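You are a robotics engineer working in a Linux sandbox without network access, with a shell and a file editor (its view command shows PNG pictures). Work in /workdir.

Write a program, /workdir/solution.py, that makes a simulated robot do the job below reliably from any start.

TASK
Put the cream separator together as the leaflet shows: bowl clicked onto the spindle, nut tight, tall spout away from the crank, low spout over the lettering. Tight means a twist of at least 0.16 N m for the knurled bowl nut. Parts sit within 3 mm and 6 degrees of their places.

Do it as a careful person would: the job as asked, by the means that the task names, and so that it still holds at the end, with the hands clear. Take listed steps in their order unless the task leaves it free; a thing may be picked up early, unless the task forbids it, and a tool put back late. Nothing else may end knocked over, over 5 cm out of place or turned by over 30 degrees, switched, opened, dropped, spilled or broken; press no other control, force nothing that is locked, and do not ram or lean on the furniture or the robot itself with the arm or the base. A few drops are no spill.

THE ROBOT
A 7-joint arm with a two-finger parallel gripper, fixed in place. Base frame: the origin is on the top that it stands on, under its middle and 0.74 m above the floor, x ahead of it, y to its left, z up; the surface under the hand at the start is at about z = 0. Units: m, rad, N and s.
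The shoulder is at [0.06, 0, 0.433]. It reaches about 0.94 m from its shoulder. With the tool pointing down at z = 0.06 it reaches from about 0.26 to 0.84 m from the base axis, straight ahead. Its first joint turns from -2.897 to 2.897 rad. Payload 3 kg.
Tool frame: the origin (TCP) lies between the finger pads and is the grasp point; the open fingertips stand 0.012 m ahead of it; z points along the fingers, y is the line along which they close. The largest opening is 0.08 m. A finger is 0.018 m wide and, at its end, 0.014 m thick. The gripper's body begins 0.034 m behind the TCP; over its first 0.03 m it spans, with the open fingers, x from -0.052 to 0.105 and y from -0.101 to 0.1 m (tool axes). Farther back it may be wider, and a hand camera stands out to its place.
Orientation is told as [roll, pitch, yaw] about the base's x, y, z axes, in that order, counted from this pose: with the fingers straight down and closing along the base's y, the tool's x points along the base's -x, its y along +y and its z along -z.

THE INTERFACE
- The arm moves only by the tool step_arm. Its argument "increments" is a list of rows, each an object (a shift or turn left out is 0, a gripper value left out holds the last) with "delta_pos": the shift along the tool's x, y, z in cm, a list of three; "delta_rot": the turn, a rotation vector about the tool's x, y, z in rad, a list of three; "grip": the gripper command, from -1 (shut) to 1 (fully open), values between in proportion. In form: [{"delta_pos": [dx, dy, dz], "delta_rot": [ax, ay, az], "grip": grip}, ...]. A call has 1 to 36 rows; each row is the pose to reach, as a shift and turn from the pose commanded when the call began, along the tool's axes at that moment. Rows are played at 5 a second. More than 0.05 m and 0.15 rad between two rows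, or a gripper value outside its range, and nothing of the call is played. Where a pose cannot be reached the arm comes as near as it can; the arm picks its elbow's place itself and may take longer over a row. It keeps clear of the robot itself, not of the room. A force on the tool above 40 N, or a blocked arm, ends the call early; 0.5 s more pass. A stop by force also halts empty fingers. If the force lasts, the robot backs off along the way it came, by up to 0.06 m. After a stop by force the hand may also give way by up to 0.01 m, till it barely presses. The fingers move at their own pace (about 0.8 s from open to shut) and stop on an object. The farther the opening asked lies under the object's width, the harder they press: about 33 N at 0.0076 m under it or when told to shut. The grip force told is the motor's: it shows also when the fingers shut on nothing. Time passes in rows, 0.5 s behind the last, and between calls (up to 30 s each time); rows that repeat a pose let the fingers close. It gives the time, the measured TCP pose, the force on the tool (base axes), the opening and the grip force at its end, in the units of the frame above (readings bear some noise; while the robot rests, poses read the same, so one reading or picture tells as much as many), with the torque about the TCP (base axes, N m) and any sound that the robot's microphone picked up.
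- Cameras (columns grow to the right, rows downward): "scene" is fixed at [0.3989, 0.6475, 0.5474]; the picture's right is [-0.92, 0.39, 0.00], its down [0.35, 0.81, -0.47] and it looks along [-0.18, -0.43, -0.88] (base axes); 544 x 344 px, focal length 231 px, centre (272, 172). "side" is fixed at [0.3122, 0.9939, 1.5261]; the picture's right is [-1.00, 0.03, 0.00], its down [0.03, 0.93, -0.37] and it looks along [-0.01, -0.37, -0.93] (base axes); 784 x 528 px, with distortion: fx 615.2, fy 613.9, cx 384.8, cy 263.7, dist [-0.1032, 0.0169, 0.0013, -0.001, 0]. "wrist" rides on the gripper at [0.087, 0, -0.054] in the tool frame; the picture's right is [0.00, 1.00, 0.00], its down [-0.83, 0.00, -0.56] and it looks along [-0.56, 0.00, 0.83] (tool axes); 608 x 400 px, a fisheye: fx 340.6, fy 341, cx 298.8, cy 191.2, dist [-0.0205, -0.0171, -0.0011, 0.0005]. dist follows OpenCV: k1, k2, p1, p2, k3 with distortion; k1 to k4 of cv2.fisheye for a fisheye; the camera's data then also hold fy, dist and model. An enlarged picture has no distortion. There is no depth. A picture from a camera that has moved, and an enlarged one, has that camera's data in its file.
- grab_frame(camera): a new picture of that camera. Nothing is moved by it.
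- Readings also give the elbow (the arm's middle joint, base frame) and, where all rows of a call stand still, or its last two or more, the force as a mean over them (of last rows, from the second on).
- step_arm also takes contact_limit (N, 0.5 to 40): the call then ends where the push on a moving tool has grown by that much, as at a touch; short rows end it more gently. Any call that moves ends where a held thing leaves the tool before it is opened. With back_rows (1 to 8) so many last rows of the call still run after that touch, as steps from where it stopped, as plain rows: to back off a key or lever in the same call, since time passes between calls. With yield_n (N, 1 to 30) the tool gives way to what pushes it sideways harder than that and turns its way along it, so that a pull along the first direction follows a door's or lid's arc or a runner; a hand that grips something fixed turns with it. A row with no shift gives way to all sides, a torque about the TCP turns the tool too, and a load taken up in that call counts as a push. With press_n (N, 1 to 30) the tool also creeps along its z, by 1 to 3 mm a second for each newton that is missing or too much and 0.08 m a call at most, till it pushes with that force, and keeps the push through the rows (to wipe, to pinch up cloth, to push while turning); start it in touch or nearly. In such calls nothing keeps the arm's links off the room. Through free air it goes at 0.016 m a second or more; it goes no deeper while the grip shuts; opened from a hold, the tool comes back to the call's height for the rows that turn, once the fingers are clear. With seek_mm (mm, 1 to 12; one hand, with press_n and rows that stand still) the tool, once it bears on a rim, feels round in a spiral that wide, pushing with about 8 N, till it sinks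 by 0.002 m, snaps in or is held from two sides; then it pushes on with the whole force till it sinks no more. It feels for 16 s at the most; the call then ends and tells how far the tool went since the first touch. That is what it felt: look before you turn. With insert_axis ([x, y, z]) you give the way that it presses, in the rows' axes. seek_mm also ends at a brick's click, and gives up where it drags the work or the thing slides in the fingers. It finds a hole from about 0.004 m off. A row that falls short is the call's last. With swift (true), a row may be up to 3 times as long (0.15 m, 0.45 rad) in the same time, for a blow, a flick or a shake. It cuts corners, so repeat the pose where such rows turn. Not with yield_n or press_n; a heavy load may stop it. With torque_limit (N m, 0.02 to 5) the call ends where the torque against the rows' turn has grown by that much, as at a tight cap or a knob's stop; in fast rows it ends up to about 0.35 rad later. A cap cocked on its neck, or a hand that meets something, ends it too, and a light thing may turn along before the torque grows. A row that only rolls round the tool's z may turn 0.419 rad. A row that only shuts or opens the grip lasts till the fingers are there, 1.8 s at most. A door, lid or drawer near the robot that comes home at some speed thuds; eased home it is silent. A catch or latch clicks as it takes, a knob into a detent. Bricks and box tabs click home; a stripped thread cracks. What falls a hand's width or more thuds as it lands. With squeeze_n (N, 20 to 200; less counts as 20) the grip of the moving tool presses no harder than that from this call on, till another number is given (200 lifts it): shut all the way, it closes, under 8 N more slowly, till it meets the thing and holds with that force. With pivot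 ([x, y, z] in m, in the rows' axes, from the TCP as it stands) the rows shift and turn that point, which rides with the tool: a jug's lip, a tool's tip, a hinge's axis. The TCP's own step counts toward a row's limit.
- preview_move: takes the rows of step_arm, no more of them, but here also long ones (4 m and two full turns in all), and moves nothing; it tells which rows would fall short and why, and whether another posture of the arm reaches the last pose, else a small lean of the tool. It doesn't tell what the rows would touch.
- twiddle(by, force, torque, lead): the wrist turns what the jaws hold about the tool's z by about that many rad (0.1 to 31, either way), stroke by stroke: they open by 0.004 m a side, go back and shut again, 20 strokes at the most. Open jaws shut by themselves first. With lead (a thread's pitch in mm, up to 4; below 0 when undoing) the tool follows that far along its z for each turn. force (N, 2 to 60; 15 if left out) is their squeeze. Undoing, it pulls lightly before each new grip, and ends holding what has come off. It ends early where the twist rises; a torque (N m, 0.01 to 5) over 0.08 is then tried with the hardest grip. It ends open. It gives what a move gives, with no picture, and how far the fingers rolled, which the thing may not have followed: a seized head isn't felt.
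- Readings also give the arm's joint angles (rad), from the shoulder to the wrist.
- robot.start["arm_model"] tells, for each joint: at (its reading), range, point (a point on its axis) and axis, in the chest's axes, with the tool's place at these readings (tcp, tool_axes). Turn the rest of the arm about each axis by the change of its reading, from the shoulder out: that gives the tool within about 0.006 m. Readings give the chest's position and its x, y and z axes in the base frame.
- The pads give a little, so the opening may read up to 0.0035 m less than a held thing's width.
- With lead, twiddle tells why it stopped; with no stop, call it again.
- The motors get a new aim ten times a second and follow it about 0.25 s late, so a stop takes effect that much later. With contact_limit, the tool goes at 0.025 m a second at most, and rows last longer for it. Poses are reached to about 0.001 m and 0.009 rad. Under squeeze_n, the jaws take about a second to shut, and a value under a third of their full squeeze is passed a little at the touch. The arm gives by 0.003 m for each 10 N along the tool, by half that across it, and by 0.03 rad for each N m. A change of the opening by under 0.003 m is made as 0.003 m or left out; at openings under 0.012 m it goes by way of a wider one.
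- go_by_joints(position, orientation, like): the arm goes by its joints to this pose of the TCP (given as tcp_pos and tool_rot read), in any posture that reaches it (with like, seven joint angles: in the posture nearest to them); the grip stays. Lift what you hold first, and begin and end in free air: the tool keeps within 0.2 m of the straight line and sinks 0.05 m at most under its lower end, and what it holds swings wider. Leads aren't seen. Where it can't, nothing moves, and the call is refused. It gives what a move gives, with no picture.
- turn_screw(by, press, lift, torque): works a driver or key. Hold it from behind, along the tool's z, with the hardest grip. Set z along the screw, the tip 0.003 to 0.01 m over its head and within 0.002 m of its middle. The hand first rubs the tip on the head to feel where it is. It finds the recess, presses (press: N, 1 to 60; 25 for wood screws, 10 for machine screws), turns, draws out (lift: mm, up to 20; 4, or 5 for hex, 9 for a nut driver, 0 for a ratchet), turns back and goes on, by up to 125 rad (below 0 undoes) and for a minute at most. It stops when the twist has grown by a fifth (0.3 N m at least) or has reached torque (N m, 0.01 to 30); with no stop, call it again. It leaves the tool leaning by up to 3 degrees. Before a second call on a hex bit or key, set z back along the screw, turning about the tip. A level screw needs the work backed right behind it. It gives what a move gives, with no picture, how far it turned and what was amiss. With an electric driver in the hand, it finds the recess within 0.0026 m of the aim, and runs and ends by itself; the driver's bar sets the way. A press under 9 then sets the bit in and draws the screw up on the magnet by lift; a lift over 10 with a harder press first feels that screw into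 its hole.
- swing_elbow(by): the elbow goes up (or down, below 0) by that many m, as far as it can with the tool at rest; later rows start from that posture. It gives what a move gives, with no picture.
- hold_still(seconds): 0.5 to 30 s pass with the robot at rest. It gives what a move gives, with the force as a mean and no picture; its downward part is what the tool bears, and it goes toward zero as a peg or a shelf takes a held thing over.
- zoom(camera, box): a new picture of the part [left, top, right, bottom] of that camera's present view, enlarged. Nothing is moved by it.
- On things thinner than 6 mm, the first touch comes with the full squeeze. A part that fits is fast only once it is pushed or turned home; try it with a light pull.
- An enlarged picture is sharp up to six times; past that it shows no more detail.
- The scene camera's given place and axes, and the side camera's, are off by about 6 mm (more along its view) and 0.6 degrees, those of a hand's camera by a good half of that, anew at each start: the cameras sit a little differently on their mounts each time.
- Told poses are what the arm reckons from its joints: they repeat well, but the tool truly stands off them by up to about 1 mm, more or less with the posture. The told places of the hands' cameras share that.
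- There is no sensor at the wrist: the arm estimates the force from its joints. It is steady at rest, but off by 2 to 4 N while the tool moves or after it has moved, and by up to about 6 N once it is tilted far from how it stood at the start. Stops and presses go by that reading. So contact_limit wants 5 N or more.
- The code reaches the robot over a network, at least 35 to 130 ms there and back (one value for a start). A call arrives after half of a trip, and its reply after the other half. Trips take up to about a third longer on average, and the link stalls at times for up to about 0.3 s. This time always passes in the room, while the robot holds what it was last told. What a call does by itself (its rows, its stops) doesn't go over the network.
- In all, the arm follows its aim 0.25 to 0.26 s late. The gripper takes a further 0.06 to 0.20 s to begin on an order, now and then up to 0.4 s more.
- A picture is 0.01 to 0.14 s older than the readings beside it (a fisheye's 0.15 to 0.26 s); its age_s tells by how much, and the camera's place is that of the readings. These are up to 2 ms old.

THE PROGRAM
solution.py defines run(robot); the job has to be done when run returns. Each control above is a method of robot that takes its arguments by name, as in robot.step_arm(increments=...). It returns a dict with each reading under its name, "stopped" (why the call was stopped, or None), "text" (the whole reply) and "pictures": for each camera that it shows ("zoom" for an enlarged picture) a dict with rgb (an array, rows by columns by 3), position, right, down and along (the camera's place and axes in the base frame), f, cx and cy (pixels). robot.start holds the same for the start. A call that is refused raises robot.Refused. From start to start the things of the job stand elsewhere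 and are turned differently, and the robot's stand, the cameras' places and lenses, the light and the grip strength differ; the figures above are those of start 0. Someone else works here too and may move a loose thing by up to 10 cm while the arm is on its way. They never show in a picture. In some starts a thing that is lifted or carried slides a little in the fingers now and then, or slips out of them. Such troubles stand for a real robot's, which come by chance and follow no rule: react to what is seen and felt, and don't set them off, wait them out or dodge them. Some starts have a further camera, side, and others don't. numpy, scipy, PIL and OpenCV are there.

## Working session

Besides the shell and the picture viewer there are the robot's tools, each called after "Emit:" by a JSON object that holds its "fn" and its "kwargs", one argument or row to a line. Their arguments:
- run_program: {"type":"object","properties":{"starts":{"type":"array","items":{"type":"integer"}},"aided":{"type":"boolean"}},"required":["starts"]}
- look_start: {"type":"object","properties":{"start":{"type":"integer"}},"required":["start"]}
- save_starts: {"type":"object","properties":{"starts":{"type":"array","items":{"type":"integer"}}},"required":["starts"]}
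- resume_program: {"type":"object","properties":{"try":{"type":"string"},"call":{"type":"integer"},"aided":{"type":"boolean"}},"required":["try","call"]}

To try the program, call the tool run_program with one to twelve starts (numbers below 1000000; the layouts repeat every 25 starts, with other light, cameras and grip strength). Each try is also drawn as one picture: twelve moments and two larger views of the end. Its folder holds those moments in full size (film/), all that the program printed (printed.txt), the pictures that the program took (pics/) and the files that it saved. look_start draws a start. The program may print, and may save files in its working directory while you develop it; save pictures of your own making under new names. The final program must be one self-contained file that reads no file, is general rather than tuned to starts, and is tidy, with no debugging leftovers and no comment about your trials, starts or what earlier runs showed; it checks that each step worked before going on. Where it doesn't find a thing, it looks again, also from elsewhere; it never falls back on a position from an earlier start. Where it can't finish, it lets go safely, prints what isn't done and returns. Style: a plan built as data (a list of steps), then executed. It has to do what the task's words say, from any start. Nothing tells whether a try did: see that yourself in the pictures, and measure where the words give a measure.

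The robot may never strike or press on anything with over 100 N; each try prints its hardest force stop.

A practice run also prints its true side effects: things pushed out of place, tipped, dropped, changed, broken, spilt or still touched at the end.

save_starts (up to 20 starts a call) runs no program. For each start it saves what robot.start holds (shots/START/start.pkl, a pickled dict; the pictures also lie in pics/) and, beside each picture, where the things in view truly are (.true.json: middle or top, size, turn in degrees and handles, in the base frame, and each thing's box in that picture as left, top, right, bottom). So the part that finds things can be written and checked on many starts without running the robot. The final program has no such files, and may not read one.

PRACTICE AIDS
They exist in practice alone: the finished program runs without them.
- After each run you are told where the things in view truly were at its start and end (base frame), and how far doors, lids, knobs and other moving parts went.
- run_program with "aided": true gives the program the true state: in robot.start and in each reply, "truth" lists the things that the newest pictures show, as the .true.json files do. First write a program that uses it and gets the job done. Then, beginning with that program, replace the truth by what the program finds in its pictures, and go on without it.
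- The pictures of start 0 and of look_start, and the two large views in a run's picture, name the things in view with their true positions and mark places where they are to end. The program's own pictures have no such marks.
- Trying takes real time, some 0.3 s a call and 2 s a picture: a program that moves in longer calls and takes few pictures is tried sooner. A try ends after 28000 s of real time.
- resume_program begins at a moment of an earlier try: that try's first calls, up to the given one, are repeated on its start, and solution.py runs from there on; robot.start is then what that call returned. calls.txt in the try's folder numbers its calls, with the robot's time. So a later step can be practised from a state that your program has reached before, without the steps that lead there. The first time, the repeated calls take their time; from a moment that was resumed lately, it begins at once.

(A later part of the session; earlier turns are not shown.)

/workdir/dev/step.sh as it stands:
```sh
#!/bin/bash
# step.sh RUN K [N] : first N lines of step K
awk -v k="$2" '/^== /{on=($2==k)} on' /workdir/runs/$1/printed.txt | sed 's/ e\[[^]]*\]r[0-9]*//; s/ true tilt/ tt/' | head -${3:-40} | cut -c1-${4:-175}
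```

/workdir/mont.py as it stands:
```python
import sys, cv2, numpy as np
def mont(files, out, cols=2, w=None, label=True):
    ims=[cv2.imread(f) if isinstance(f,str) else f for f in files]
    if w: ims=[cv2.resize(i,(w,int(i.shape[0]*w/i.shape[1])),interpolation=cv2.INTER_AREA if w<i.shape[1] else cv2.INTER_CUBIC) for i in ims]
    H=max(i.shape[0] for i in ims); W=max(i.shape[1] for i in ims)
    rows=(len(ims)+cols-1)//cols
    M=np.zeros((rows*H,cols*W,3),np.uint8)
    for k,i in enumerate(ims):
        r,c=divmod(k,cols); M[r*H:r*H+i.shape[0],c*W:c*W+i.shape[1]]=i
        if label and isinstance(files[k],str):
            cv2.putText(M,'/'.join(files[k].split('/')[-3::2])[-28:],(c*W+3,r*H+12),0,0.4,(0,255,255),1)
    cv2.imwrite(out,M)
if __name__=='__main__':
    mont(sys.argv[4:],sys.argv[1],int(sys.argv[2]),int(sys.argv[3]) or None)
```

```bash
cd /workdir && cat src/c_cam.py; sed -n 1,224p src/b_shapes.py
```

```text
# ---------------------------------------------------------------- pictures

class Lens:
    """Pinhole or fisheye projection from camera axes to pixels."""

    def __init__(self, picture):
        self.focal = np.array([picture["f"], picture.get("fy", picture["f"])])
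        self.centre = np.array([picture["cx"], picture["cy"]])
        self.size = np.array(picture["rgb"].shape[1::-1])
        self.fisheye = picture["dist"] if picture.get("model") == "fisheye" else None

    def pixels(self, q):
        if self.fisheye is None:
            return q[..., :2] / np.maximum(q[..., 2:], 1e-4) * self.focal + self.centre
        t = np.minimum(np.arctan2(norm(q[..., :2]), q[..., 2]), 1.4)[..., None]
        bent = t * (1 + sum(k * t ** (2 * i + 2) for i, k in enumerate(self.fisheye)))
        return unit(q[..., :2]) * bent * self.focal + self.centre


def told_camera(picture):
    u, _, vt = np.linalg.svd(np.array([picture[k] for k in ("right", "down", "along")]).T)
    return Pose(picture["position"], u @ vt)


class View:
    """A picture of the hand's camera, with its edges sorted by direction."""
    DIRECTIONS = 12

    def __init__(self, picture, correction, gripper):
        self.lens, self.told, self.gripper = Lens(picture), told_camera(picture), gripper
        self.camera = self.told @ correction
        rgb = picture["rgb"].astype(np.float32)
        log = cv2.GaussianBlur(np.log(rgb + 20), (0, 0), 1.0)
        self.tint = log[..., [0, 2]] - log[..., [1]]
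        root = np.sqrt(rgb + 15) / 5.5
        grey = root.mean(2, keepdims=True)
        smooth = cv2.GaussianBlur(grey, (0, 0), 1.0)[..., None] + cv2.GaussianBlur(root - grey, (0, 0), 1.5)
        self.gradient = [cv2.Sobel(smooth, -1, dx, 1 - dx) / 8 for dx in (1, 0)]

    @cached_property
    def edge_distance(self):
        """Per direction, each pixel's distance in quarter pixels to the nearest edge that runs that way."""
        gx, gy = self.gradient
        xx, yy, xy = (gx * gx).mean(2), (gy * gy).mean(2), (gx * gy).mean(2)
        size = np.sqrt(xx + yy)
        xx, yy, xy = (cv2.GaussianBlur(a, (0, 0), 1.0) for a in (xx, yy, xy))
        normal = np.arctan2(2 * xy, xx - yy) / 2
        floor = max(0.005, 2.6 * np.percentile(size, 25))
        dx, dy = (np.int16(np.minimum(size / floor, 300) * 100 * f(normal)) for f in (np.cos, np.sin))
        edges = cv2.Canny(dx, dy, 100, 180, L2gradient=True) > 0
        maps = []
        for k in range(self.DIRECTIONS):
            off = abs(wrap(2 * (normal - k * math.pi / self.DIRECTIONS))) / 2
            distance = cv2.distanceTransform(np.uint8(~(edges & (off < 0.27))), cv2.DIST_L2, 3)
            maps.append(np.pad(np.uint8(np.minimum(distance, 63) * 4 + 0.5)[1:-1, 1:-1], 1, constant_values=255))
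        return np.array(maps)

    def pixels(self, points):
        return self.lens.pixels(self.camera.inverse(points))

    def scale(self, point):
        """Metres to a pixel at that point."""
        return max(self.camera.inverse(point)[2], 0.02) / self.lens.focal[0]

    def within(self, uv, border=3):
        return ((uv > border) & (uv < self.lens.size - border)).all(-1)

    def shows(self, points, others=()):
        seen = self.within(self.pixels(points)) & ~self.gripper.hides(points, self.camera.p)
        middle = points.mean(0) if len(points) else self.camera.p
        spread = norm(points - middle).max(initial=0)
        ray = unit(self.camera.p - middle)
        for other in others:
            if norm(np.cross(other.middle - middle, ray)) < other.shape.radius + spread:
                seen &= ~other.hides(points, self.camera.p)
        return seen

    def outline(self, thing, others=(), most=2000):
        """The thing's edge points that this picture should show, with their tangents."""
        points, tangents = thing.shape.edges(thing.pose.inverse(self.camera.p), most)
        points, tangents = thing.pose(points), tangents @ thing.pose.R.T
        seen = self.shows(points, others)
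        return points[seen], tangents[seen]

    def normals(self, points, tangents):
        run = unit(self.pixels(points + 1e-4 * tangents) - self.pixels(points))
        return np.stack([-run[..., 1], run[..., 0]], -1)

    def lookup(self, image, points, *lead):
        uv = np.clip(self.pixels(points) + 0.5, 0, self.lens.size - 1).astype(int)
        return image[(*lead, uv[..., 1], uv[..., 0])]

    def agreement(self, points, normals, tolerance):
        """From 0 to 1: how near each point is to an edge of the right direction."""
        direction = np.rint(np.arctan2(normals[..., 1], normals[..., 0]) * self.DIRECTIONS / math.pi).astype(int)
        miss = self.lookup(self.edge_distance, points, direction % self.DIRECTIONS) / 4
        width = max(1.3, tolerance / self.scale(points.reshape(-1, 3)[0]))
        return np.exp(-0.5 * (miss / width) ** 2)

    def colour_miss(self, points, colour):
        return norm(np.median(self.lookup(self.tint, points), -2) - colour)

    def nearest_edges(self, uv, normals, reach):
        """Along each normal: the offset of the best edge within reach (pixels), and its weight."""
        steps = np.arange(-reach, reach + 0.01, 0.5)
        grid = np.float32(uv[:, None] + steps[:, None] * normals[:, None])
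        gx, gy = (cv2.remap(g, grid[..., 0], grid[..., 1], cv2.INTER_CUBIC) for g in self.gradient)
        nx, ny = normals.T[:, :, None, None]
        across, along = norm(gx * nx + gy * ny), norm(gy * nx - gx * ny)
        left, mid, right = across[:, :-2], across[:, 1:-1], across[:, 2:]
        clear = np.maximum(mid - 1.5 * along[:, 1:-1], 0) * (mid > left) * (mid >= right)
        weight = clear / (clear + 0.03) * np.exp(-1.4 * (steps[1:-1] / reach) ** 2)
        offset = steps[1:-1] + 0.25 * (left - right) / np.minimum(left - 2 * mid + right, -1e-9)
        best = np.arange(len(uv)), weight.argmax(1)
        return np.clip(offset[best], -reach, reach), weight[best]


# ---------------------------------------------------------------- solids

class Lathe:
    """A turned solid, from a closed (radius, height) profile in mm that runs
    outward along the underside and back along the top. A third entry marks a
    corner that is too faint to look for."""

    def __init__(self, profile, pose=Pose()):
        self.faint = [len(corner) > 2 or corner[0] == 0 for corner in profile]
        self.corners = np.array([corner[:2] for corner in profile]) * MM
        self.sides = [(a, b) for a, b in zip(self.corners, np.roll(self.corners, -1, 0)) if a[0] + b[0] > 0]
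        self.pose = pose

    @staticmethod
    def ring(radius, height, count):
        angles = (np.arange(count) + 0.5) * math.tau / count
        spokes = np.c_[np.cos(angles), np.sin(angles), np.zeros(count)]
        return radius * spokes + height * UP, np.cross(UP, spokes)

    def edges(self, eye):
        """Points and tangents on the creases, and on the outline as seen from eye."""
        eye = self.pose.inverse(eye)
        lines = [self.ring(r, z, int(330 * math.sqrt(r))) for (r, z), faint in zip(self.corners, self.faint) if not faint]
        for a, b in self.sides:
            dr, dz = b - a
            graze = (dz * a[0] + dr * (eye[2] - a[1])) / (dz * norm(eye[:2]) + 1e-9) if dz > 2 * MM else 1
            if abs(graze) < 0.97:
                count = max(2, int(norm(b - a) / (3 * MM)))
                along = a + np.outer((np.arange(count) + 0.5) / count, b - a)
                for side in (-1, 1):
                    plane = np.array([heading(bearing(eye) + side * math.acos(graze)), UP])
                    lines.append((along @ plane, np.tile(unit(b - a) @ plane, (count, 1))))
        if not lines:
            return np.zeros((0, 3)), np.zeros((0, 3))
        points, tangents = map(np.concatenate, zip(*lines))
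        return self.pose(points), tangents @ self.pose.R.T

    def surface(self, spacing):
        rings = [self.ring(r, z, 1 + int(math.tau * r / spacing))[0]
                 for a, b in self.sides for r, z in np.linspace(a, b, 1 + int(norm(b - a) / spacing), endpoint=False)]
        return self.pose(np.concatenate(rings))

    def hides(self, points, eye):
        back = self.pose.inverse
        p = back(points)
        d = unit(back(eye) - p)
        (r0, z0), (r1, z1) = (np.array(ends).T[:, :, None] for ends in zip(*self.sides))
        flat = abs(z1 - z0) < 1e-5
        t = (z0 - p[:, 2]) / (d[:, 2] + 1e-12)
        r = np.hypot(p[:, 0] + t * d[:, 0], p[:, 1] + t * d[:, 1])
        hit = flat & (t > MM / 2) & ((r - r0) * (r - r1) < 0)
        slope = (r1 - r0) / np.where(flat, 1, z1 - z0)
        wall = r0 + slope * (p[:, 2] - z0)
        a = (d[:, :2] ** 2).sum(1) - (slope * d[:, 2]) ** 2 + 1e-12
        b = (p[:, :2] * d[:, :2]).sum(1) - wall * slope * d[:, 2]
        root = b * b - a * ((p[:, :2] ** 2).sum(1) - wall ** 2)
        for side in (-1, 1):
            t = (side * np.sqrt(np.maximum(root, 0)) - b) / a
            z = p[:, 2] + t * d[:, 2]
            hit |= ~flat & (root > 1e-12) & (t > MM / 2) & ((z - z0) * (z - z1) < 0)
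        return hit.any(0)

    def distance(self, points):
        """How far the points are from the solid; below zero inside it."""
        p = self.pose.inverse(points)
        q = np.stack([norm(p[..., :2]), p[..., 2]], -1)
        gap, inside = np.inf, False
        for a, b in self.sides:
            along = np.clip((q - a) @ (b - a) / ((b - a) @ (b - a)), 0, 1)
            gap = np.minimum(gap, norm(q - a - along[..., None] * (b - a)))
            if a[1] != b[1]:
                wall = a[0] + (q[..., 1] - a[1]) * (b[0] - a[0]) / (b[1] - a[1])
                inside ^= ((a[1] > q[..., 1]) != (b[1] > q[..., 1])) & (q[..., 0] < wall)
        return np.where(inside, -gap, gap)


class Block:
    """A box, from its x, y and z ranges in mm."""

    def __init__(self, x, y, z, pose=Pose()):
        low, high = np.sort([x, y, z], axis=1).T * MM
        self.half = (high - low) / 2
        self.pose = pose @ Pose((low + high) / 2)

    def lattice(self, spacing):
        axes = [np.linspace(-h, h, 2 + int(2 * h / spacing)) for h in self.half]
        points = np.stack(np.meshgrid(*axes), -1).reshape(-1, 3)
        return points, abs(points) > self.half - 1e-9

    def edges(self, eye):
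        points, outer = self.lattice(max(3 * MM, self.half.max() / 20))
        on_edge = outer.sum(1) == 2
        return self.pose(points[on_edge]), ~outer[on_edge] @ self.pose.R.T

    def surface(self, spacing):
        points, outer = self.lattice(spacing)
        return self.pose(points[outer.any(1)])

    def hides(self, points, eye):
        back = self.pose.inverse
        p = back(points)
        d = unit(back(eye) - p) + 1e-12
        core = np.maximum(self.half - 0.1 * MM, 0)
        t = np.sort([(-core - p) / d, (core - p) / d], axis=0)
        return t[1].min(1) > np.maximum(t[0].max(1), 0)

    def distance(self, points):
        q = abs(self.pose.inverse(points)) - self.half
        return norm(np.maximum(q, 0)) + np.minimum(np.maximum(np.maximum(q[..., 0], q[..., 1]), q[..., 2]), 0)


class Drilled(Block):
    """A box with a hole down its middle."""

    def distance(self, points):
        return np.maximum(super().distance(points), 6 * MM - norm(self.pose.inverse(points)[..., :2]))


class Shape:
    """A rigid thing made of solids, with its origin under the middle of its foot. `colours`
    maps heights (mm) to the colour below them; `rests` are the tilts (degrees) it can lie at."""

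    def __init__(self, *solids, colours=None, rests=(0,)):
        self.solids, self.colours, self.rests = solids, colours or {}, np.radians(rests)
        self.round = len(solids) == 1 and isinstance(solids[0], Lathe)

    @cached_property
    def cloud(self):
        points = np.concatenate([solid.surface(5 * MM if self.radius < 0.12 else 9 * MM) for solid in self.solids])
        return points[self.distance(points) < MM / 2]

    @cached_property
    def sketch(self):
        """Fewer points than the cloud, but with all corners."""
        return np.concatenate([solid.surface(12 * MM) for solid in self.solids])

    @cached_property
    def bounds(self):
        return self.sketch.min(0), self.sketch.max(0)

    @cached_property
    def middle(self):
        return UP * sum(self.bounds) / 2

    @cached_property
    def radius(self):
        return norm(self.sketch - self.middle).max()

    def hides(self, points, eye):
        return np.any([solid.hides(points, eye) for solid in self.solids], axis=0)

    def distance(self, points):
        return np.min([solid.distance(points) for solid in self.solids], axis=0)

    def edges(self, eye, most):
        points, tangents = map(np.concatenate, zip(*(solid.edges(eye) for solid in self.solids)))
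        points, tangents = thinned(points, most), thinned(tangents, most)
        seen = ~self.hides(points, eye)
        return points[seen], tangents[seen]

    def patches(self, eye):
        """For each colour, points of the surface that face the eye."""
        points = thinned(self.cloud, 300)
        points = points[(self.distance(points + 2 * MM * unit(eye - points)) > MM) & ~self.hides(points, eye)]
        zone = np.searchsorted(list(self.colours), points[:, 2] / MM)
        return [(points[zone == k], colour) for k, colour in enumerate(self.colours.values())]


@dataclass(eq=False)
class Thing:
    """A shape at a place; score is the share of its edges that the pictures showed."""
    shape: Shape
    pose: Pose
    score: float = 0.0

    @cached_property
    def middle(self):
        return self.pose(self.shape.middle)

    @cached_property
    def cloud(self):
        return self.pose(self.shape.cloud)

    @property
    def sketch(self):
        return self.pose(self.shape.sketch)

    def distance(self, points):
        return self.shape.distance(self.pose.inverse(points))

    def hides(self, points, eye):
        back = self.pose.inverse
        return self.shape.hides(back(points), back(eye))

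    def at(self, pose):
        return Thing(self.shape, pose, self.score)

    def shifted(self, by):
        return self.at(self.pose.shifted(by))


def along_x(x, z, droop=0.0):
    """Lays a solid's axis along x, from the point (x, 0, z) in mm."""
    return Pose(np.array([x, 0, z]) * MM, turn([0, math.pi / 2 + droop, 0]))


def rod(radius, length, pose):
    return Lathe([(0, 0), (radius, 0, FAINT), (radius, length), (0, length)], pose)


def tube(height, droop):
    return Lathe([(0, 0), (8.5, 0, FAINT), (7, 59.2), (0, 59.2)], along_x(49, height, droop))


def cone(radius, shoulder, height, colour):
    return Shape(Lathe([(radius - 2, 0, FAINT), (radius, 0), (radius, 1.8), (13, shoulder), (13, height),
                        (8.3, height), (8.3, shoulder - 1, FAINT)]), colours={26: colour}, rests=(0, 125, 180))


FAINT = "faint"

# Colours as (log red/green, log blue/green).
```

```bash
cd /workdir && dev/step.sh 028_start33 11 130 165
```

```text
== 11 tall spout after call 331 real 4592s
  any_grasp (4.8s): TALL_SPOUT grip 0 z85 open 20 lean 15 tool tilt 12
    #332 step1  t785.5 p[0.0 1.1 279.8] j0.28,0.19 F[-0.9 -0.7 0.2] g20.0/0 
    #333 go_b0  t787.3 p[-198.1 -17.2 211.7] j0.15,0.33 F[-0.6 -0.7 1.2] g20.0/0 
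    #334 go_b0  t789.0 p[-364.3 117.8 135.9] j0.03,0.47 F[0.1 -1.4 1.5] g20.0/0 
  inspect@335: TALL_SPOUT [-389.9 144.5 -2.5] tilt 10.0 yaw -162 s0.82 err [-0.3 -0.1 -0.3] tt 10 moved [-0.4 -1.2 0.5]
    #336 step4  t791.2 p[-364.5 119.0 109.7] j0.09,0.59 F[-0.9 0.2 0.9] g20.0/0 
    #337 step1 {'contact_limit': 6} t792.6 p[-364.8 118.9 88.1] j0.14,0.65 F[0.3 -1.8 1.2] g20.0/0 
    #338 step1 {'squeeze_n': 200.0} t793.8 p[-364.5 119.2 88.3] j0.14,0.65 F[-1.3 -1.3 0.7] g3.6/38 
    #339 step4  t795.1 p[-364.4 118.8 128.2] j0.04,0.52 F[0.2 -0.5 0.1] g3.6/38 
  in_hand@340: TALL_SPOUT [-388.7 142.2 36.1] tilt 11.0 yaw -163 s0.82 err [-0.8 -1.1 -0.2] tt 11 moved [1.0 0.9 -1.5]
  spin@341: TALL_SPOUT [-388.4 142.2 36.3] tilt 11.1 yaw -163 s0.85 err [-0.9 -1.0 -0.1] tt 11 was 0 off
    #342 go_b0  t798.4 p[-364.8 118.6 190.7] j-0.01,0.30 F[0.9 0.1 0.9] g3.6/38 
    #343 go_b0  t799.5 p[-364.1 119.5 252.9] j0.04,0.23 F[1.1 -0.5 0.1] g3.6/38 
    #344 go_b0  t800.6 p[-364.4 119.1 328.1] j0.03,0.18 F[0.0 -1.2 -0.1] g3.6/38 
    #345 go_b0  t802.2 p[-252.0 -5.2 330.4] j0.04,0.26 F[0.2 -1.4 1.1] g3.6/38 
    #346 go_b0  t803.8 p[-81.1 -56.3 332.3] j0.07,0.35 F[0.0 -1.5 -0.6] g2.8/38 
    #347 go_b0  t804.9 p[13.0 -45.9 333.0] j0.09,0.38 F[1.0 -1.6 -0.9] g2.8/38 
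  in_hand@348: TALL_SPOUT [5.2 0.9 247.8] tilt 3.2 yaw 179 s0.84 err [-1.8 -2.2 -0.4] tt 3 moved [-1.8 1.9 0.1]
  spin@349: TALL_SPOUT [4.9 0.8 247.8] tilt 3.0 yaw 179 s0.86 err [-1.7 -1.3 -0.4] tt 3 was 0 off
    #350 step2  t807.6 p[12.6 -45.5 333.9] j0.12,0.34 F[-0.3 -1.4 0.7] g2.8/38 
  in_hand@351: TALL_SPOUT [0.3 0.3 247.7] tilt 0.4 yaw -178 s0.83 err [-0.9 -1.3 -0.1] tt 0 moved [-0.3 -0.3 -0.7]
  spin@352: TALL_SPOUT [0.3 0.2 247.7] tilt 0.3 yaw 177 s0.85 err [-2.8 -3.2 -0.1] tt 0 was -5 off
    #353 step2  t810.1 p[15.5 -45.0 334.0] j0.12,0.32 F[0.2 1.5 -0.6] g2.8/38 
  in_hand@354: TALL_SPOUT [0.0 0.0 248.1] tilt 0.1 yaw 179 s0.85 err [-2.9 -3.3 -0.5] tt 0 moved [0.1 -0.0 0.1]
  spin@355: TALL_SPOUT [-0.1 0.0 248.1] tilt 0.1 yaw 174 s0.87 err [-4.9 -5.1 -0.5] tt 0 was -5 off
    #356 step2  t812.7 p[20.4 -42.7 333.9] j0.12,0.31 F[0.5 -0.2 1.0] g2.8/38 
  in_hand@357: TALL_SPOUT [-0.5 -0.1 248.2] tilt 0.3 yaw -177 s0.83 err [-2.8 -4.8 -0.3] tt 0 moved [0.4 0.4 -0.0]
  spin@358: TALL_SPOUT [-0.4 -0.1 248.2] tilt 0.3 yaw 173 s0.81 err [-6.7 -8.4 -0.4] tt 0 was -10 off
    #359 step2  t815.3 p[25.9 -39.8 334.0] j0.11,0.29 F[-0.2 -1.6 0.0] g2.8/38 
  in_hand@360: TALL_SPOUT [-0.0 -0.0 248.0] tilt 0.1 yaw 180 s0.81 err [-6.5 -9.1 -0.6] tt 0 moved [-0.2 -0.5 0.0]
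  spin@361: TALL_SPOUT [-0.1 -0.2 248.0] tilt 0.2 yaw 167 s0.82 err [-11.4 -12.9 -0.6] tt 0 was -13 off
tall spout: it will not stay still in the fingers
    #362 step3  t818.2 p[33.6 -32.8 334.0] j0.11,0.27 F[0.3 0.5 -0.4] g2.8/38 
  in_hand@363: TALL_SPOUT [-0.3 -0.2 248.0] tilt 0.1 yaw -177 s0.77 err [-7.0 -15.1 -0.7] tt 0 moved [0.9 0.5 -0.1]
  spin@364: TALL_SPOUT [-0.3 -0.2 248.2] tilt 0.1 yaw 173 s0.79 err [-10.6 -18.4 -0.5] tt 0 was -9 off
    #365 step2  t821.1 p[38.0 -28.5 333.5] j0.11,0.25 F[1.2 -0.6 -0.5] g2.8/38 
  in_hand@366: TALL_SPOUT [0.1 0.6 248.2] tilt 0.0 yaw -180 s0.76 err [-7.8 -19.1 -0.4] tt 0 moved [-0.6 -0.8 0.5]
  spin@367: TALL_SPOUT [-0.0 0.4 248.2] tilt 0.1 yaw -180 s0.77 err [-7.7 -19.2 -0.4] tt 0 was -0 off
    #368 step2  t823.5 p[37.4 -29.2 316.5] j0.11,0.25 F[-0.7 -0.8 0.1] g2.8/38 
    #369 step18 {'contact_limit': 10} t827.7 p[37.7 -29.2 262.7] j0.13,0.29 F[-1.3 0.0 -1.2] g2.8/38 
    #370 step16 {'contact_limit': 10} t831.4 p[37.6 -28.8 215.2] j0.14,0.33 F[1.2 -0.3 0.0] g2.8/38 
  in_hand@371: TALL_SPOUT [1.7 3.9 129.8] tilt 2.5 yaw 180 s0.78 err [-8.7 -18.9 0.5] tt 2 moved [-2.2 -0.5 -0.2]
  spin@372: TALL_SPOUT [1.9 3.7 129.5] tilt 2.5 yaw 180 s0.79 err [-8.6 -18.8 0.3] tt 2 was 0 off
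    #373 step1 {'contact_limit': 10} t833.8 p[37.9 -29.7 215.9] j0.15,0.29 F[-0.6 0.8 0.3] g2.8/38 
    #374 step4 {'contact_limit': 10} t835.2 p[37.9 -29.4 204.0] j0.15,0.30 F[-0.4 -1.0 0.2] g2.8/38 
  in_hand@375: TALL_SPOUT [0.2 -0.0 117.8] tilt 0.2 yaw 179 s0.80 err [-8.8 -19.0 -0.8] tt 0 moved [0.2 -0.2 0.1]
  spin@376: TALL_SPOUT [0.3 -0.0 117.9] tilt 0.2 yaw 179 s0.83 err [-8.9 -19.0 -0.7] tt 0 was -0 off
    #377 step1 {'contact_limit': 10} t837.7 p[37.9 -28.3 205.6] j0.15,0.29 F[0.4 0.2 0.5] g2.8/38 
    #378 step1 {'contact_limit': 6} t838.7 p[37.9 -28.4 204.2] j0.15,0.29 F[0.6 0.1 0.5] g2.8/38 stopped in row 1: touch
    #379 step1  t839.7 p[37.9 -28.4 204.2] j0.15,0.29 F[1.7 0.2 2.1] g9.4/0 
    #380 step4  t841.0 p[38.0 -28.8 259.6] j0.16,0.26 F[0.5 -0.1 1.5] g9.4/0 
    #381 step1  t842.4 p[37.7 -28.5 259.3] j0.16,0.26 F[0.0 -0.6 2.7] g70.2/0 
    #382 step10  t845.0 p[10.8 -28.1 380.3] j0.07,0.02 F[-0.4 2.0 -0.4] g70.2/0 
  spin@383: TALL_SPOUT [0.4 -0.7 117.8] tilt 0.5 yaw -138 s0.92 err [0.3 0.3 -0.9] tt 0 was 42 off
    #384 go_b0  t848.3 p[-13.5 31.3 327.9] j0.07,0.06 F[0.6 2.2 1.5] g70.2/0 
  spin@385: TALL_SPOUT [-0.1 -0.3 117.9] tilt 0.1 yaw -138 s0.89 err [0.3 0.0 -0.7] tt 0 was 42 off
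    #386 go_b0  t852.1 p[-21.9 15.7 328.1] j0.07,0.06 F[-0.6 0.7 0.9] g70.2/0 
    #387 go_b0  t853.7 p[-31.7 1.8 328.0] j0.05,0.04 F[-0.8 -1.1 1.7] g70.2/0 
    #388 go_b0  t854.6 p[-33.9 -0.9 328.1] j0.05,0.04 F[-0.4 -0.9 0.6] g70.2/0 
  spin@389: TALL_SPOUT [-0.1 -0.5 117.9] tilt 0.1 yaw -138 s0.89 err [0.4 0.2 -0.7] tt 0 was 42 off
tall spout: it does not sit right
  any_grasp (2.4s): TALL_SPOUT grip 0 z85 open 8 lean 0 tool tilt 0
    #390 step1  t861.2 p[-33.9 -0.9 328.0] j0.05,0.04 F[-0.4 0.5 1.6] g9.2/0 
    #391 go_b0  t862.8 p[31.5 -36.0 275.1] j0.05,0.03 F[-0.3 0.4 1.2] g9.2/0 
    #392 step3  t863.9 p[31.8 -35.7 249.8] j0.05,0.03 F[-0.8 0.3 2.1] g9.2/0 
  inspect@393: TALL_SPOUT [-0.2 -0.8 117.9] tilt 0.1 yaw -138 s0.82 err [0.8 0.4 -0.8] tt 0 moved [0.4 0.3 -0.0]
    #394 step4  t866.1 p[32.5 -36.4 224.8] j0.06,0.02 F[0.2 0.3 0.9] g9.2/0 
    #395 step1 {'contact_limit': 6} t867.5 p[31.9 -36.9 202.5] j0.06,0.01 F[-1.1 0.0 1.9] g9.2/0 
    #396 step1 {'squeeze_n': 200.0} t868.5 p[31.7 -36.5 202.7] j0.06,0.01 F[-2.2 -2.0 4.2] g4.4/38 
    #397 step4  t869.8 p[31.6 -36.3 242.7] j0.06,0.03 F[0.6 -0.3 -0.9] g4.2/38 
  in_hand@398: TALL_SPOUT [-0.2 -1.4 157.8] tilt 0.3 yaw -137 s0.78 err [1.4 0.4 -0.0] tt 1 moved [0.8 0.7 -0.0]
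  spin@399: TALL_SPOUT [0.1 -1.2 157.8] tilt 0.4 yaw -137 s0.74 err [1.2 0.3 -1.1] tt 0 was -0 off
    #400 go_b0  t872.6 p[31.7 -36.2 292.6] j0.06,0.04 F[-0.2 0.6 -2.2] g4.2/38 
    #401 go_b0  t874.1 p[4.5 -45.9 327.0] j0.06,0.04 F[-1.9 0.4 -1.1] g4.2/38 
    #402 go_b0  t875.0 p[0.2 -47.3 332.9] j0.07,0.04 F[-0.9 0.0 -3.6] g4.2/38 
  in_hand@403: TALL_SPOUT [0.5 -0.7 248.7] tilt 0.2 yaw -180 s0.82 err [0.9 -0.1 -0.0] tt 0 moved [0.3 0.5 0.8]
  spin@404: TALL_SPOUT [0.4 -0.8 248.7] tilt 0.2 yaw -180 s0.82 err [1.0 -0.1 -0.0] tt 0 was 0 off
    #405 step2  t877.7 p[-0.2 -46.3 315.9] j0.08,0.04 F[-0.8 0.0 -1.1] g4.2/38 
    #406 step18 {'contact_limit': 10} t881.9 p[-0.0 -46.8 263.2] j0.09,0.04 F[-2.1 -1.4 -0.7] g4.2/38 
    #407 step17 {'contact_limit': 10} t885.8 p[-0.9 -46.5 213.5] j0.10,0.02 F[-0.9 1.0 1.1] g4.2/38 
  in_hand@408: TALL_SPOUT [-0.1 0.4 129.3] tilt 0.1 yaw 180 s0.80 err [1.4 -0.3 -0.4] tt 0 moved [-0.4 0.2 -0.2]
  spin@409: TALL_SPOUT [-0.0 0.3 129.2] tilt 0.1 yaw 180 s0.83 err [1.3 -0.3 -0.5] tt 0 was -0 off
    #410 step1 {'contact_limit': 10} t888.1 p[-0.8 -46.6 213.6] j0.10,0.02 F[-0.9 1.0 1.1] g4.2/38 
    #411 step4 {'contact_limit': 10} t889.4 p[-0.7 -47.3 202.9] j0.10,0.01 F[-0.9 -0.9 0.2] g4.2/38 
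  in_hand@412: TALL_SPOUT [-0.0 0.1 118.1] tilt 0.2 yaw 180 s0.79 err [0.5 -0.1 -0.6] tt 0 moved [-0.2 -0.6 -0.5]
  spin@413: TALL_SPOUT [-0.0 0.1 118.2] tilt 0.2 yaw 180 s0.83 err [0.6 -0.1 -0.5] tt 0 was 0 off
    #414 step1 {'contact_limit': 10} t891.7 p[-0.9 -46.8 204.4] j0.10,-0.02 F[-1.5 -0.4 0.5] g4.2/38 
    #415 step1 {'contact_limit': 6} t892.8 p[-0.7 -47.0 203.0] j0.10,-0.02 F[-0.7 0.4 1.6] g4.2/38 stopped in row 1: touch
    #416 step1  t893.8 p[-0.7 -47.0 202.9] j0.10,-0.01 F[-0.6 -0.2 1.3] g8.6/0 
    #417 step4  t895.1 p[-0.5 -46.7 257.8] j0.10,0.03 F[-1.4 0.2 1.0] g8.6/0 
    #418 step1  t896.5 p[-0.6 -46.8 257.6] j0.10,0.03 F[-1.4 -0.1 1.1] g70.0/0 
    #419 go_b0  t898.0 p[9.0 -46.7 306.0] j0.11,0.03 F[1.0 2.4 0.5] g70.0/0 
    #420 go_b0  t899.5 p[11.5 -32.6 368.5] j0.05,0.01 F[-0.5 1.5 1.2] g70.0/0 
    #421 go_b0  t900.4 p[11.4 -29.0 381.1] j0.06,0.01 F[0.1 2.8 2.5] g70.0/0 
  spin@422: TALL_SPOUT [-0.0 -0.3 117.7] tilt 0.4 yaw 180 s0.91 err [0.6 -0.1 -1.1] tt 0 was -0 off
  seat TALL_SPOUT [-0.0 -0.3 117.7] tilt 0.4 yaw 180 s0.91 err [0.6 -0.1 -1.1] tt 0 off [0.0 0.3 -0.6]
```

```bash
cd /workdir/runs/028_start33 && ls o3[456]* | tr '\n' ' ' && python3 ../../mont.py /workdir/tmp/m.jpg 3 520 o348_* o349_* o352_* o358_* o361_* o404_*
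```

```text
o340_TALL_SPOUT.jpg o341_TALL_SPOUT.jpg o348_TALL_SPOUT.jpg o349_TALL_SPOUT.jpg o351_TALL_SPOUT.jpg o352_TALL_SPOUT.jpg o354_TALL_SPOUT.jpg o355_TALL_SPOUT.jpg o357_TALL_SPOUT.jpg o358_TALL_SPOUT.jpg o360_TALL_SPOUT.jpg o361_TALL_SPOUT.jpg o363_TALL_SPOUT.jpg o364_TALL_SPOUT.jpg o366_TALL_SPOUT.jpg o367_TALL_SPOUT.jpg 
```

View /workdir/tmp/m.jpg

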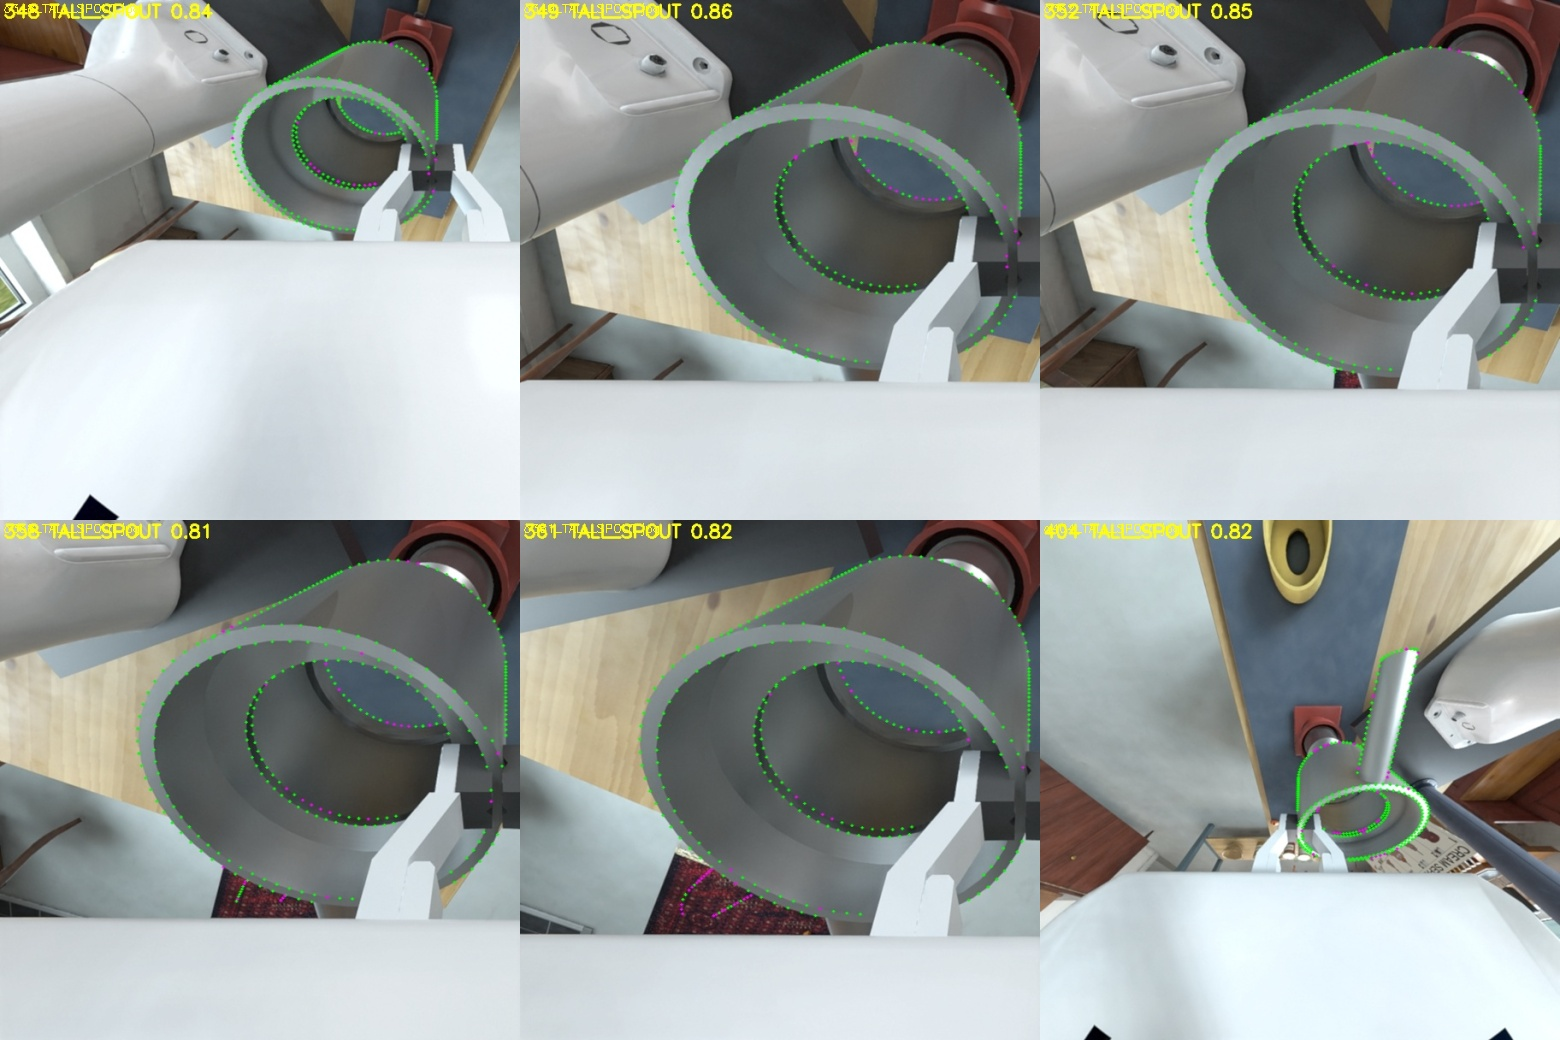

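```bash
cd /workdir && dev/step.sh 028_start33 6 70 175 | grep -v go_b | sed -n '6,50p'; dev/step.sh 028_start38 9 70 175 | grep -v go_b | sed -n '6,40p';  dev/step.sh 028_start31 9 20 175
```

```text
  inspect@207: DISC [127.7 -170.5 0.5] tilt 0.1 yaw 69 s0.88 err [1.5 0.4 0.3] tt 0 moved [0.5 0.0 0.5]
    #208 step3  t422.6 p[130.7 -169.8 53.2] j0.11,-0.83 F[0.5 1.2 0.7] g42.2/0 
    #209 step1 {'contact_limit': 6} t424.1 p[129.8 -169.1 30.5] j0.09,-0.85 F[-0.3 1.4 -0.9] g42.2/0 
    #210 step1 {'squeeze_n': 200.0} t425.4 p[129.9 -169.4 30.8] j0.09,-0.85 F[-0.2 1.5 -0.8] g24.6/38 
    #211 step4  t426.7 p[129.8 -169.3 71.0] j0.13,-0.81 F[-0.6 2.1 0.1] g24.6/38 
  in_hand@212: DISC [127.9 -170.9 40.8] tilt 0.1 yaw 70 s0.84 err [1.6 -0.2 0.7] tt 0 moved [0.2 0.6 0.2]
    #213 step18  t431.7 p[16.1 -25.1 271.9] j0.28,-0.09 F[-0.1 1.9 0.9] g24.6/38 
    #214 step2  t432.7 p[4.9 0.3 274.8] j0.24,-0.02 F[0.0 1.7 0.3] g24.6/38 
  in_hand@215: DISC [2.7 1.2 244.7] tilt 0.3 yaw -0 s0.83 err [1.4 -0.4 0.6] tt 0 moved [0.3 0.2 0.1]
    #216 step2  t434.3 p[4.7 0.4 258.7] j0.24,-0.03 F[0.0 0.6 1.0] g24.6/38 
    #217 step18 {'yield_n': 3, 'contact_limit': 10} t437.8 p[3.9 -0.7 222.6] j0.26,-0.08 F[1.3 0.5 1.5] g24.6/38 stopped in row 15: touch
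    #218 step11 {'yield_n': 3, 'contact_limit': 10} t439.2 p[3.1 -2.2 217.8] j0.26,-0.10 F[1.0 -0.1 1.8] g23.2/38 stopped in row 5: touch
    #219 step9 {'yield_n': 3, 'contact_limit': 10} t440.2 p[3.1 -2.3 217.7] j0.26,-0.10 F[-0.5 -0.1 1.5] g23.2/38 stopped in row 3: touch
  in_hand@220: DISC [-3.2 2.8 188.8] tilt 13.9 yaw 1 s0.83 err [1.2 -0.8 0.3] tt 14 moved [-0.6 -3.2 0.9]
    #221 step4 {'press_n': 8, 'seek_mm': 3, 'insert_axis': [-0.25321294564609564, 0.016445187493763974, 0.9672707790301132]} t445.4 p[3.1 -2.4 217.4] j0.26,-0.10 F[-0.8 1.5 1.
    #222 step9 {'yield_n': 3, 'contact_limit': 10} t446.4 p[3.1 -2.5 217.5] j0.27,-0.10 F[0.0 0.7 1.7] g23.2/38 stopped in row 3: touch
    #223 step7 {'yield_n': 3} t448.3 p[3.5 -2.4 257.4] j0.26,-0.04 F[-2.0 1.1 1.4] g23.2/38 
disc 5: it does not go down
  in_hand@226: DISC [2.3 1.2 244.3] tilt 0.7 yaw -0 s0.84 err [0.6 -0.8 0.2] tt 1 moved [-0.2 -0.2 0.2]
    #227 step2  t452.2 p[3.1 0.7 258.2] j0.07,0.03 F[-0.9 -0.1 1.5] g23.2/38 
    #228 step18 {'yield_n': 3, 'contact_limit': 10} t455.6 p[1.4 0.3 221.8] j0.07,0.04 F[-0.3 -0.3 0.8] g23.2/38 stopped in row 15: touch
    #229 step10 {'yield_n': 3, 'contact_limit': 10} t458.1 p[1.4 0.2 193.3] j0.08,0.02 F[-0.2 0.2 3.8] g23.2/37 
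    #230 step1  t459.1 p[1.3 0.1 193.3] j0.08,0.02 F[-0.3 0.2 4.1] g32.0/0 
    #231 step4  t460.4 p[1.2 0.3 248.3] j0.07,0.05 F[-0.4 0.1 -0.4] g32.0/0 
    #232 step1  t461.6 p[1.2 0.3 248.1] j0.07,0.05 F[-0.3 0.0 -0.4] g70.0/0 
  seat DISC [0.6 0.4 152.3] tilt 0.2 yaw -6 s0.83 err [0.4 -0.4 0.1] tt 0 off [-1.5 -0.8 0.3]
  inspect@215: HOOD [-135.4 65.4 0.7] tilt 0.1 yaw -90 s0.87 err [-0.8 1.1 0.8] tt 0 moved [-0.5 1.2 0.7]
    #216 step3  t406.3 p[-133.7 63.7 134.8] j0.22,-0.51 F[-0.2 1.9 0.4] g48.2/0 
    #217 step1 {'contact_limit': 6} t407.8 p[-134.1 63.5 113.6] j0.18,-0.60 F[0.3 1.2 1.0] g48.2/0 
    #218 step1 {'squeeze_n': 200.0} t408.8 p[-133.9 63.9 113.4] j0.17,-0.61 F[0.0 1.1 1.4] g31.4/38 
    #219 step4  t410.2 p[-133.9 63.7 153.2] j0.26,-0.44 F[-1.7 1.6 -0.7] g31.4/38 
  in_hand@220: HOOD [-135.3 65.3 40.1] tilt 0.1 yaw -88 s0.85 err [-0.8 0.2 0.2] tt 0 moved [-0.3 0.1 -0.5]
    #221 step12  t414.2 p[2.6 0.5 357.9] j0.42,-0.14 F[-1.7 2.2 -0.5] g31.4/38 
  in_hand@222: HOOD [-0.1 0.5 244.8] tilt 0.3 yaw -56 s0.85 err [-0.5 0.3 0.9] tt 0 moved [0.2 -0.3 0.0]
    #223 step2  t416.0 p[2.3 -0.5 341.8] j0.43,-0.16 F[-1.5 2.5 -0.8] g31.4/38 
    #224 step18 {'yield_n': 3, 'contact_limit': 10} t420.2 p[1.8 0.1 288.7] j0.44,-0.24 F[-0.5 0.9 -2.8] g31.4/38 
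    #225 step18 {'yield_n': 3, 'contact_limit': 10} t424.4 p[2.0 -1.5 235.9] j0.43,-0.34 F[-0.9 0.6 -2.7] g31.4/38 
    #226 step8 {'yield_n': 3, 'contact_limit': 10} t426.3 p[2.4 -1.3 223.6] j0.43,-0.37 F[-1.3 1.4 0.4] g31.4/38 stopped in row 7: touch
    #227 step4 {'yield_n': 3, 'contact_limit': 10} t427.4 p[2.5 -1.3 223.6] j0.43,-0.37 F[-0.7 0.0 -0.6] g31.4/38 stopped in row 3: touch
  in_hand@228: HOOD [0.8 -2.5 110.2] tilt 0.9 yaw -61 s0.81 err [-1.2 0.4 0.3] tt 1 moved [-0.2 0.5 -0.4]
    #229 step4 {'press_n': 8, 'seek_mm': 3, 'insert_axis': [-0.2551472590634734, 0.017403299896372584, 0.9667455721880054]} t445.4 p[1.2 0.4 223.0] j0.44,-0.38 F[1.3 2.0 5.4] 
    #230 step4 {'yield_n': 3, 'contact_limit': 10} t446.5 p[1.1 0.2 223.2] j0.44,-0.38 F[-1.5 0.4 0.2] g31.4/38 stopped in row 3: touch
    #231 step18 {'yield_n': 3} t450.7 p[1.5 0.5 330.0] j0.45,-0.16 F[-0.2 2.0 -1.7] g31.4/38 
    #232 step2 {'yield_n': 3} t451.7 p[1.6 -0.3 341.2] j0.45,-0.14 F[-1.5 1.2 -0.4] g31.4/38 
hood: it does not go down
    #233 step6  t453.5 p[1.7 -1.3 357.5] j0.44,-0.13 F[0.1 0.5 -1.6] g31.4/38 
    #234 step1  t454.3 p[1.6 -1.0 357.9] j0.45,-0.13 F[-0.4 0.6 -1.4] g31.4/38 
  in_hand@235: HOOD [1.0 0.8 244.7] tilt 1.1 yaw -60 s0.81 err [-0.2 0.9 0.8] tt 1 moved [-0.4 0.6 0.2]
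    #236 step2  t456.1 p[1.9 -0.0 340.9] j0.46,-0.16 F[-1.5 1.5 -1.9] g31.4/38 
    #237 step18 {'yield_n': 3, 'contact_limit': 10} t460.3 p[2.1 0.2 286.7] j0.46,-0.22 F[1.1 2.0 -1.0] g31.4/38 
    #238 step18 {'yield_n': 3, 'contact_limit': 10} t464.5 p[2.7 0.6 233.8] j0.46,-0.34 F[0.0 0.6 -1.0] g31.4/38 
    #239 step7 {'yield_n': 3, 'contact_limit': 10} t466.5 p[3.0 -1.2 216.1] j0.45,-0.40 F[0.5 1.0 6.2] g31.4/39 
    #240 step1  t468.0 p[3.0 -1.2 215.9] j0.45,-0.40 F[-0.8 2.0 -0.7] g38.4/0 
    #241 step4  t469.4 p[4.2 -0.3 270.9] j0.47,-0.27 F[-1.0 1.2 0.0] g38.4/0 
    #242 step1  t470.6 p[4.2 -0.3 270.7] j0.47,-0.27 F[-0.9 1.2 0.0] g70.3/0 
  seat HOOD [0.4 -0.6 103.1] tilt 0.2 yaw -62 s0.84 err [-0.7 0.4 1.1] tt 0 off [0.8 -0.8 0.8]
== 9 hood after call 230 real 1908s
  any_grasp (3.7s): HOOD grip 0 z113 open 48 lean 15 tool tilt 15
    #231 step1  t427.3 p[2.8 0.1 258.2] j0.37,-0.29 F[0.2 -2.1 -2.3] g48.1/0 
    #232 go_b0  t429.1 p[-51.4 12.2 230.1] j-0.17,-0.41 F[2.4 -1.8 0.2] g48.1/0 
    #233 go_b0  t430.7 p[-95.7 45.8 191.5] j-0.71,-0.51 F[2.0 0.1 0.7] g48.1/0 
    #234 go_b0  t432.4 p[-128.9 99.6 152.8] j-1.34,-0.64 F[1.9 -1.2 -0.3] g48.1/0 
  inspect@235: HOOD [-129.3 101.0 0.9] tilt 0.1 yaw -58 s0.85 err [-0.3 -0.9 0.6] tt 0 moved [0.6 0.6 0.8]
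    #236 step3  t434.1 p[-127.4 98.8 147.9] j-1.41,-0.54 F[0.9 -1.3 0.0] g48.1/0 out of reach, approached as far as the arm can: row 2 (row 2: the arm would meet the robot's b
    #237 step2  t434.9 p[-127.4 98.8 148.0] j-1.41,-0.54 F[0.9 -1.4 -0.1] g48.1/0 out of reach, approached as far as the arm can: row 1 (row 1: the arm would meet the robot's 
    #238 step2  t435.6 p[-127.4 98.8 148.0] j-1.41,-0.54 F[0.9 -1.4 -0.1] g48.1/0 out of reach, approached as far as the arm can: row 1 (row 1: the arm would meet the robot's 
    #239 step1 {'contact_limit': 6} t436.4 p[-127.4 98.8 148.0] j-1.41,-0.54 F[0.9 -1.3 -0.1] g48.1/0 out of reach, approached as far as the arm can: row 1 (row 1: the arm wou
    #240 step1  t437.2 p[-128.8 98.3 178.2] j-1.22,-0.82 F[0.6 -0.8 -0.7] g48.1/0 
    #241 step1  t438.4 p[-128.4 99.5 177.9] j-1.21,-0.82 F[0.9 -0.8 -0.7] g80.0/0 
    #242 go_b0  t440.2 p[-147.7 60.5 264.5] j-0.59,-0.41 F[1.2 -2.0 -0.6] g80.0/0 
    #243 go_b0  t441.9 p[-130.5 68.5 355.3] j-0.04,-0.04 F[0.9 -2.2 -0.6] g80.0/0 
    #244 go_b0  t442.8 p[-122.8 73.0 366.7] j0.06,0.02 F[1.7 -3.1 -1.7] g80.0/0 
  look_round (18.5s): HOOD [-129.3 101.0 0.9] tilt 0.1 yaw -58 s0.85 err [-0.3 -0.9 0.6] tt 0
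hood: the fingers met something on the way down
  any_grasp (3.8s): HOOD grip 1 z74 open 80 lean 45 tool tilt 45
    #246 step1  t448.1 p[-123.0 73.0 366.6] j0.05,0.02 F[1.8 -3.1 -1.7] g80.0/0 
```

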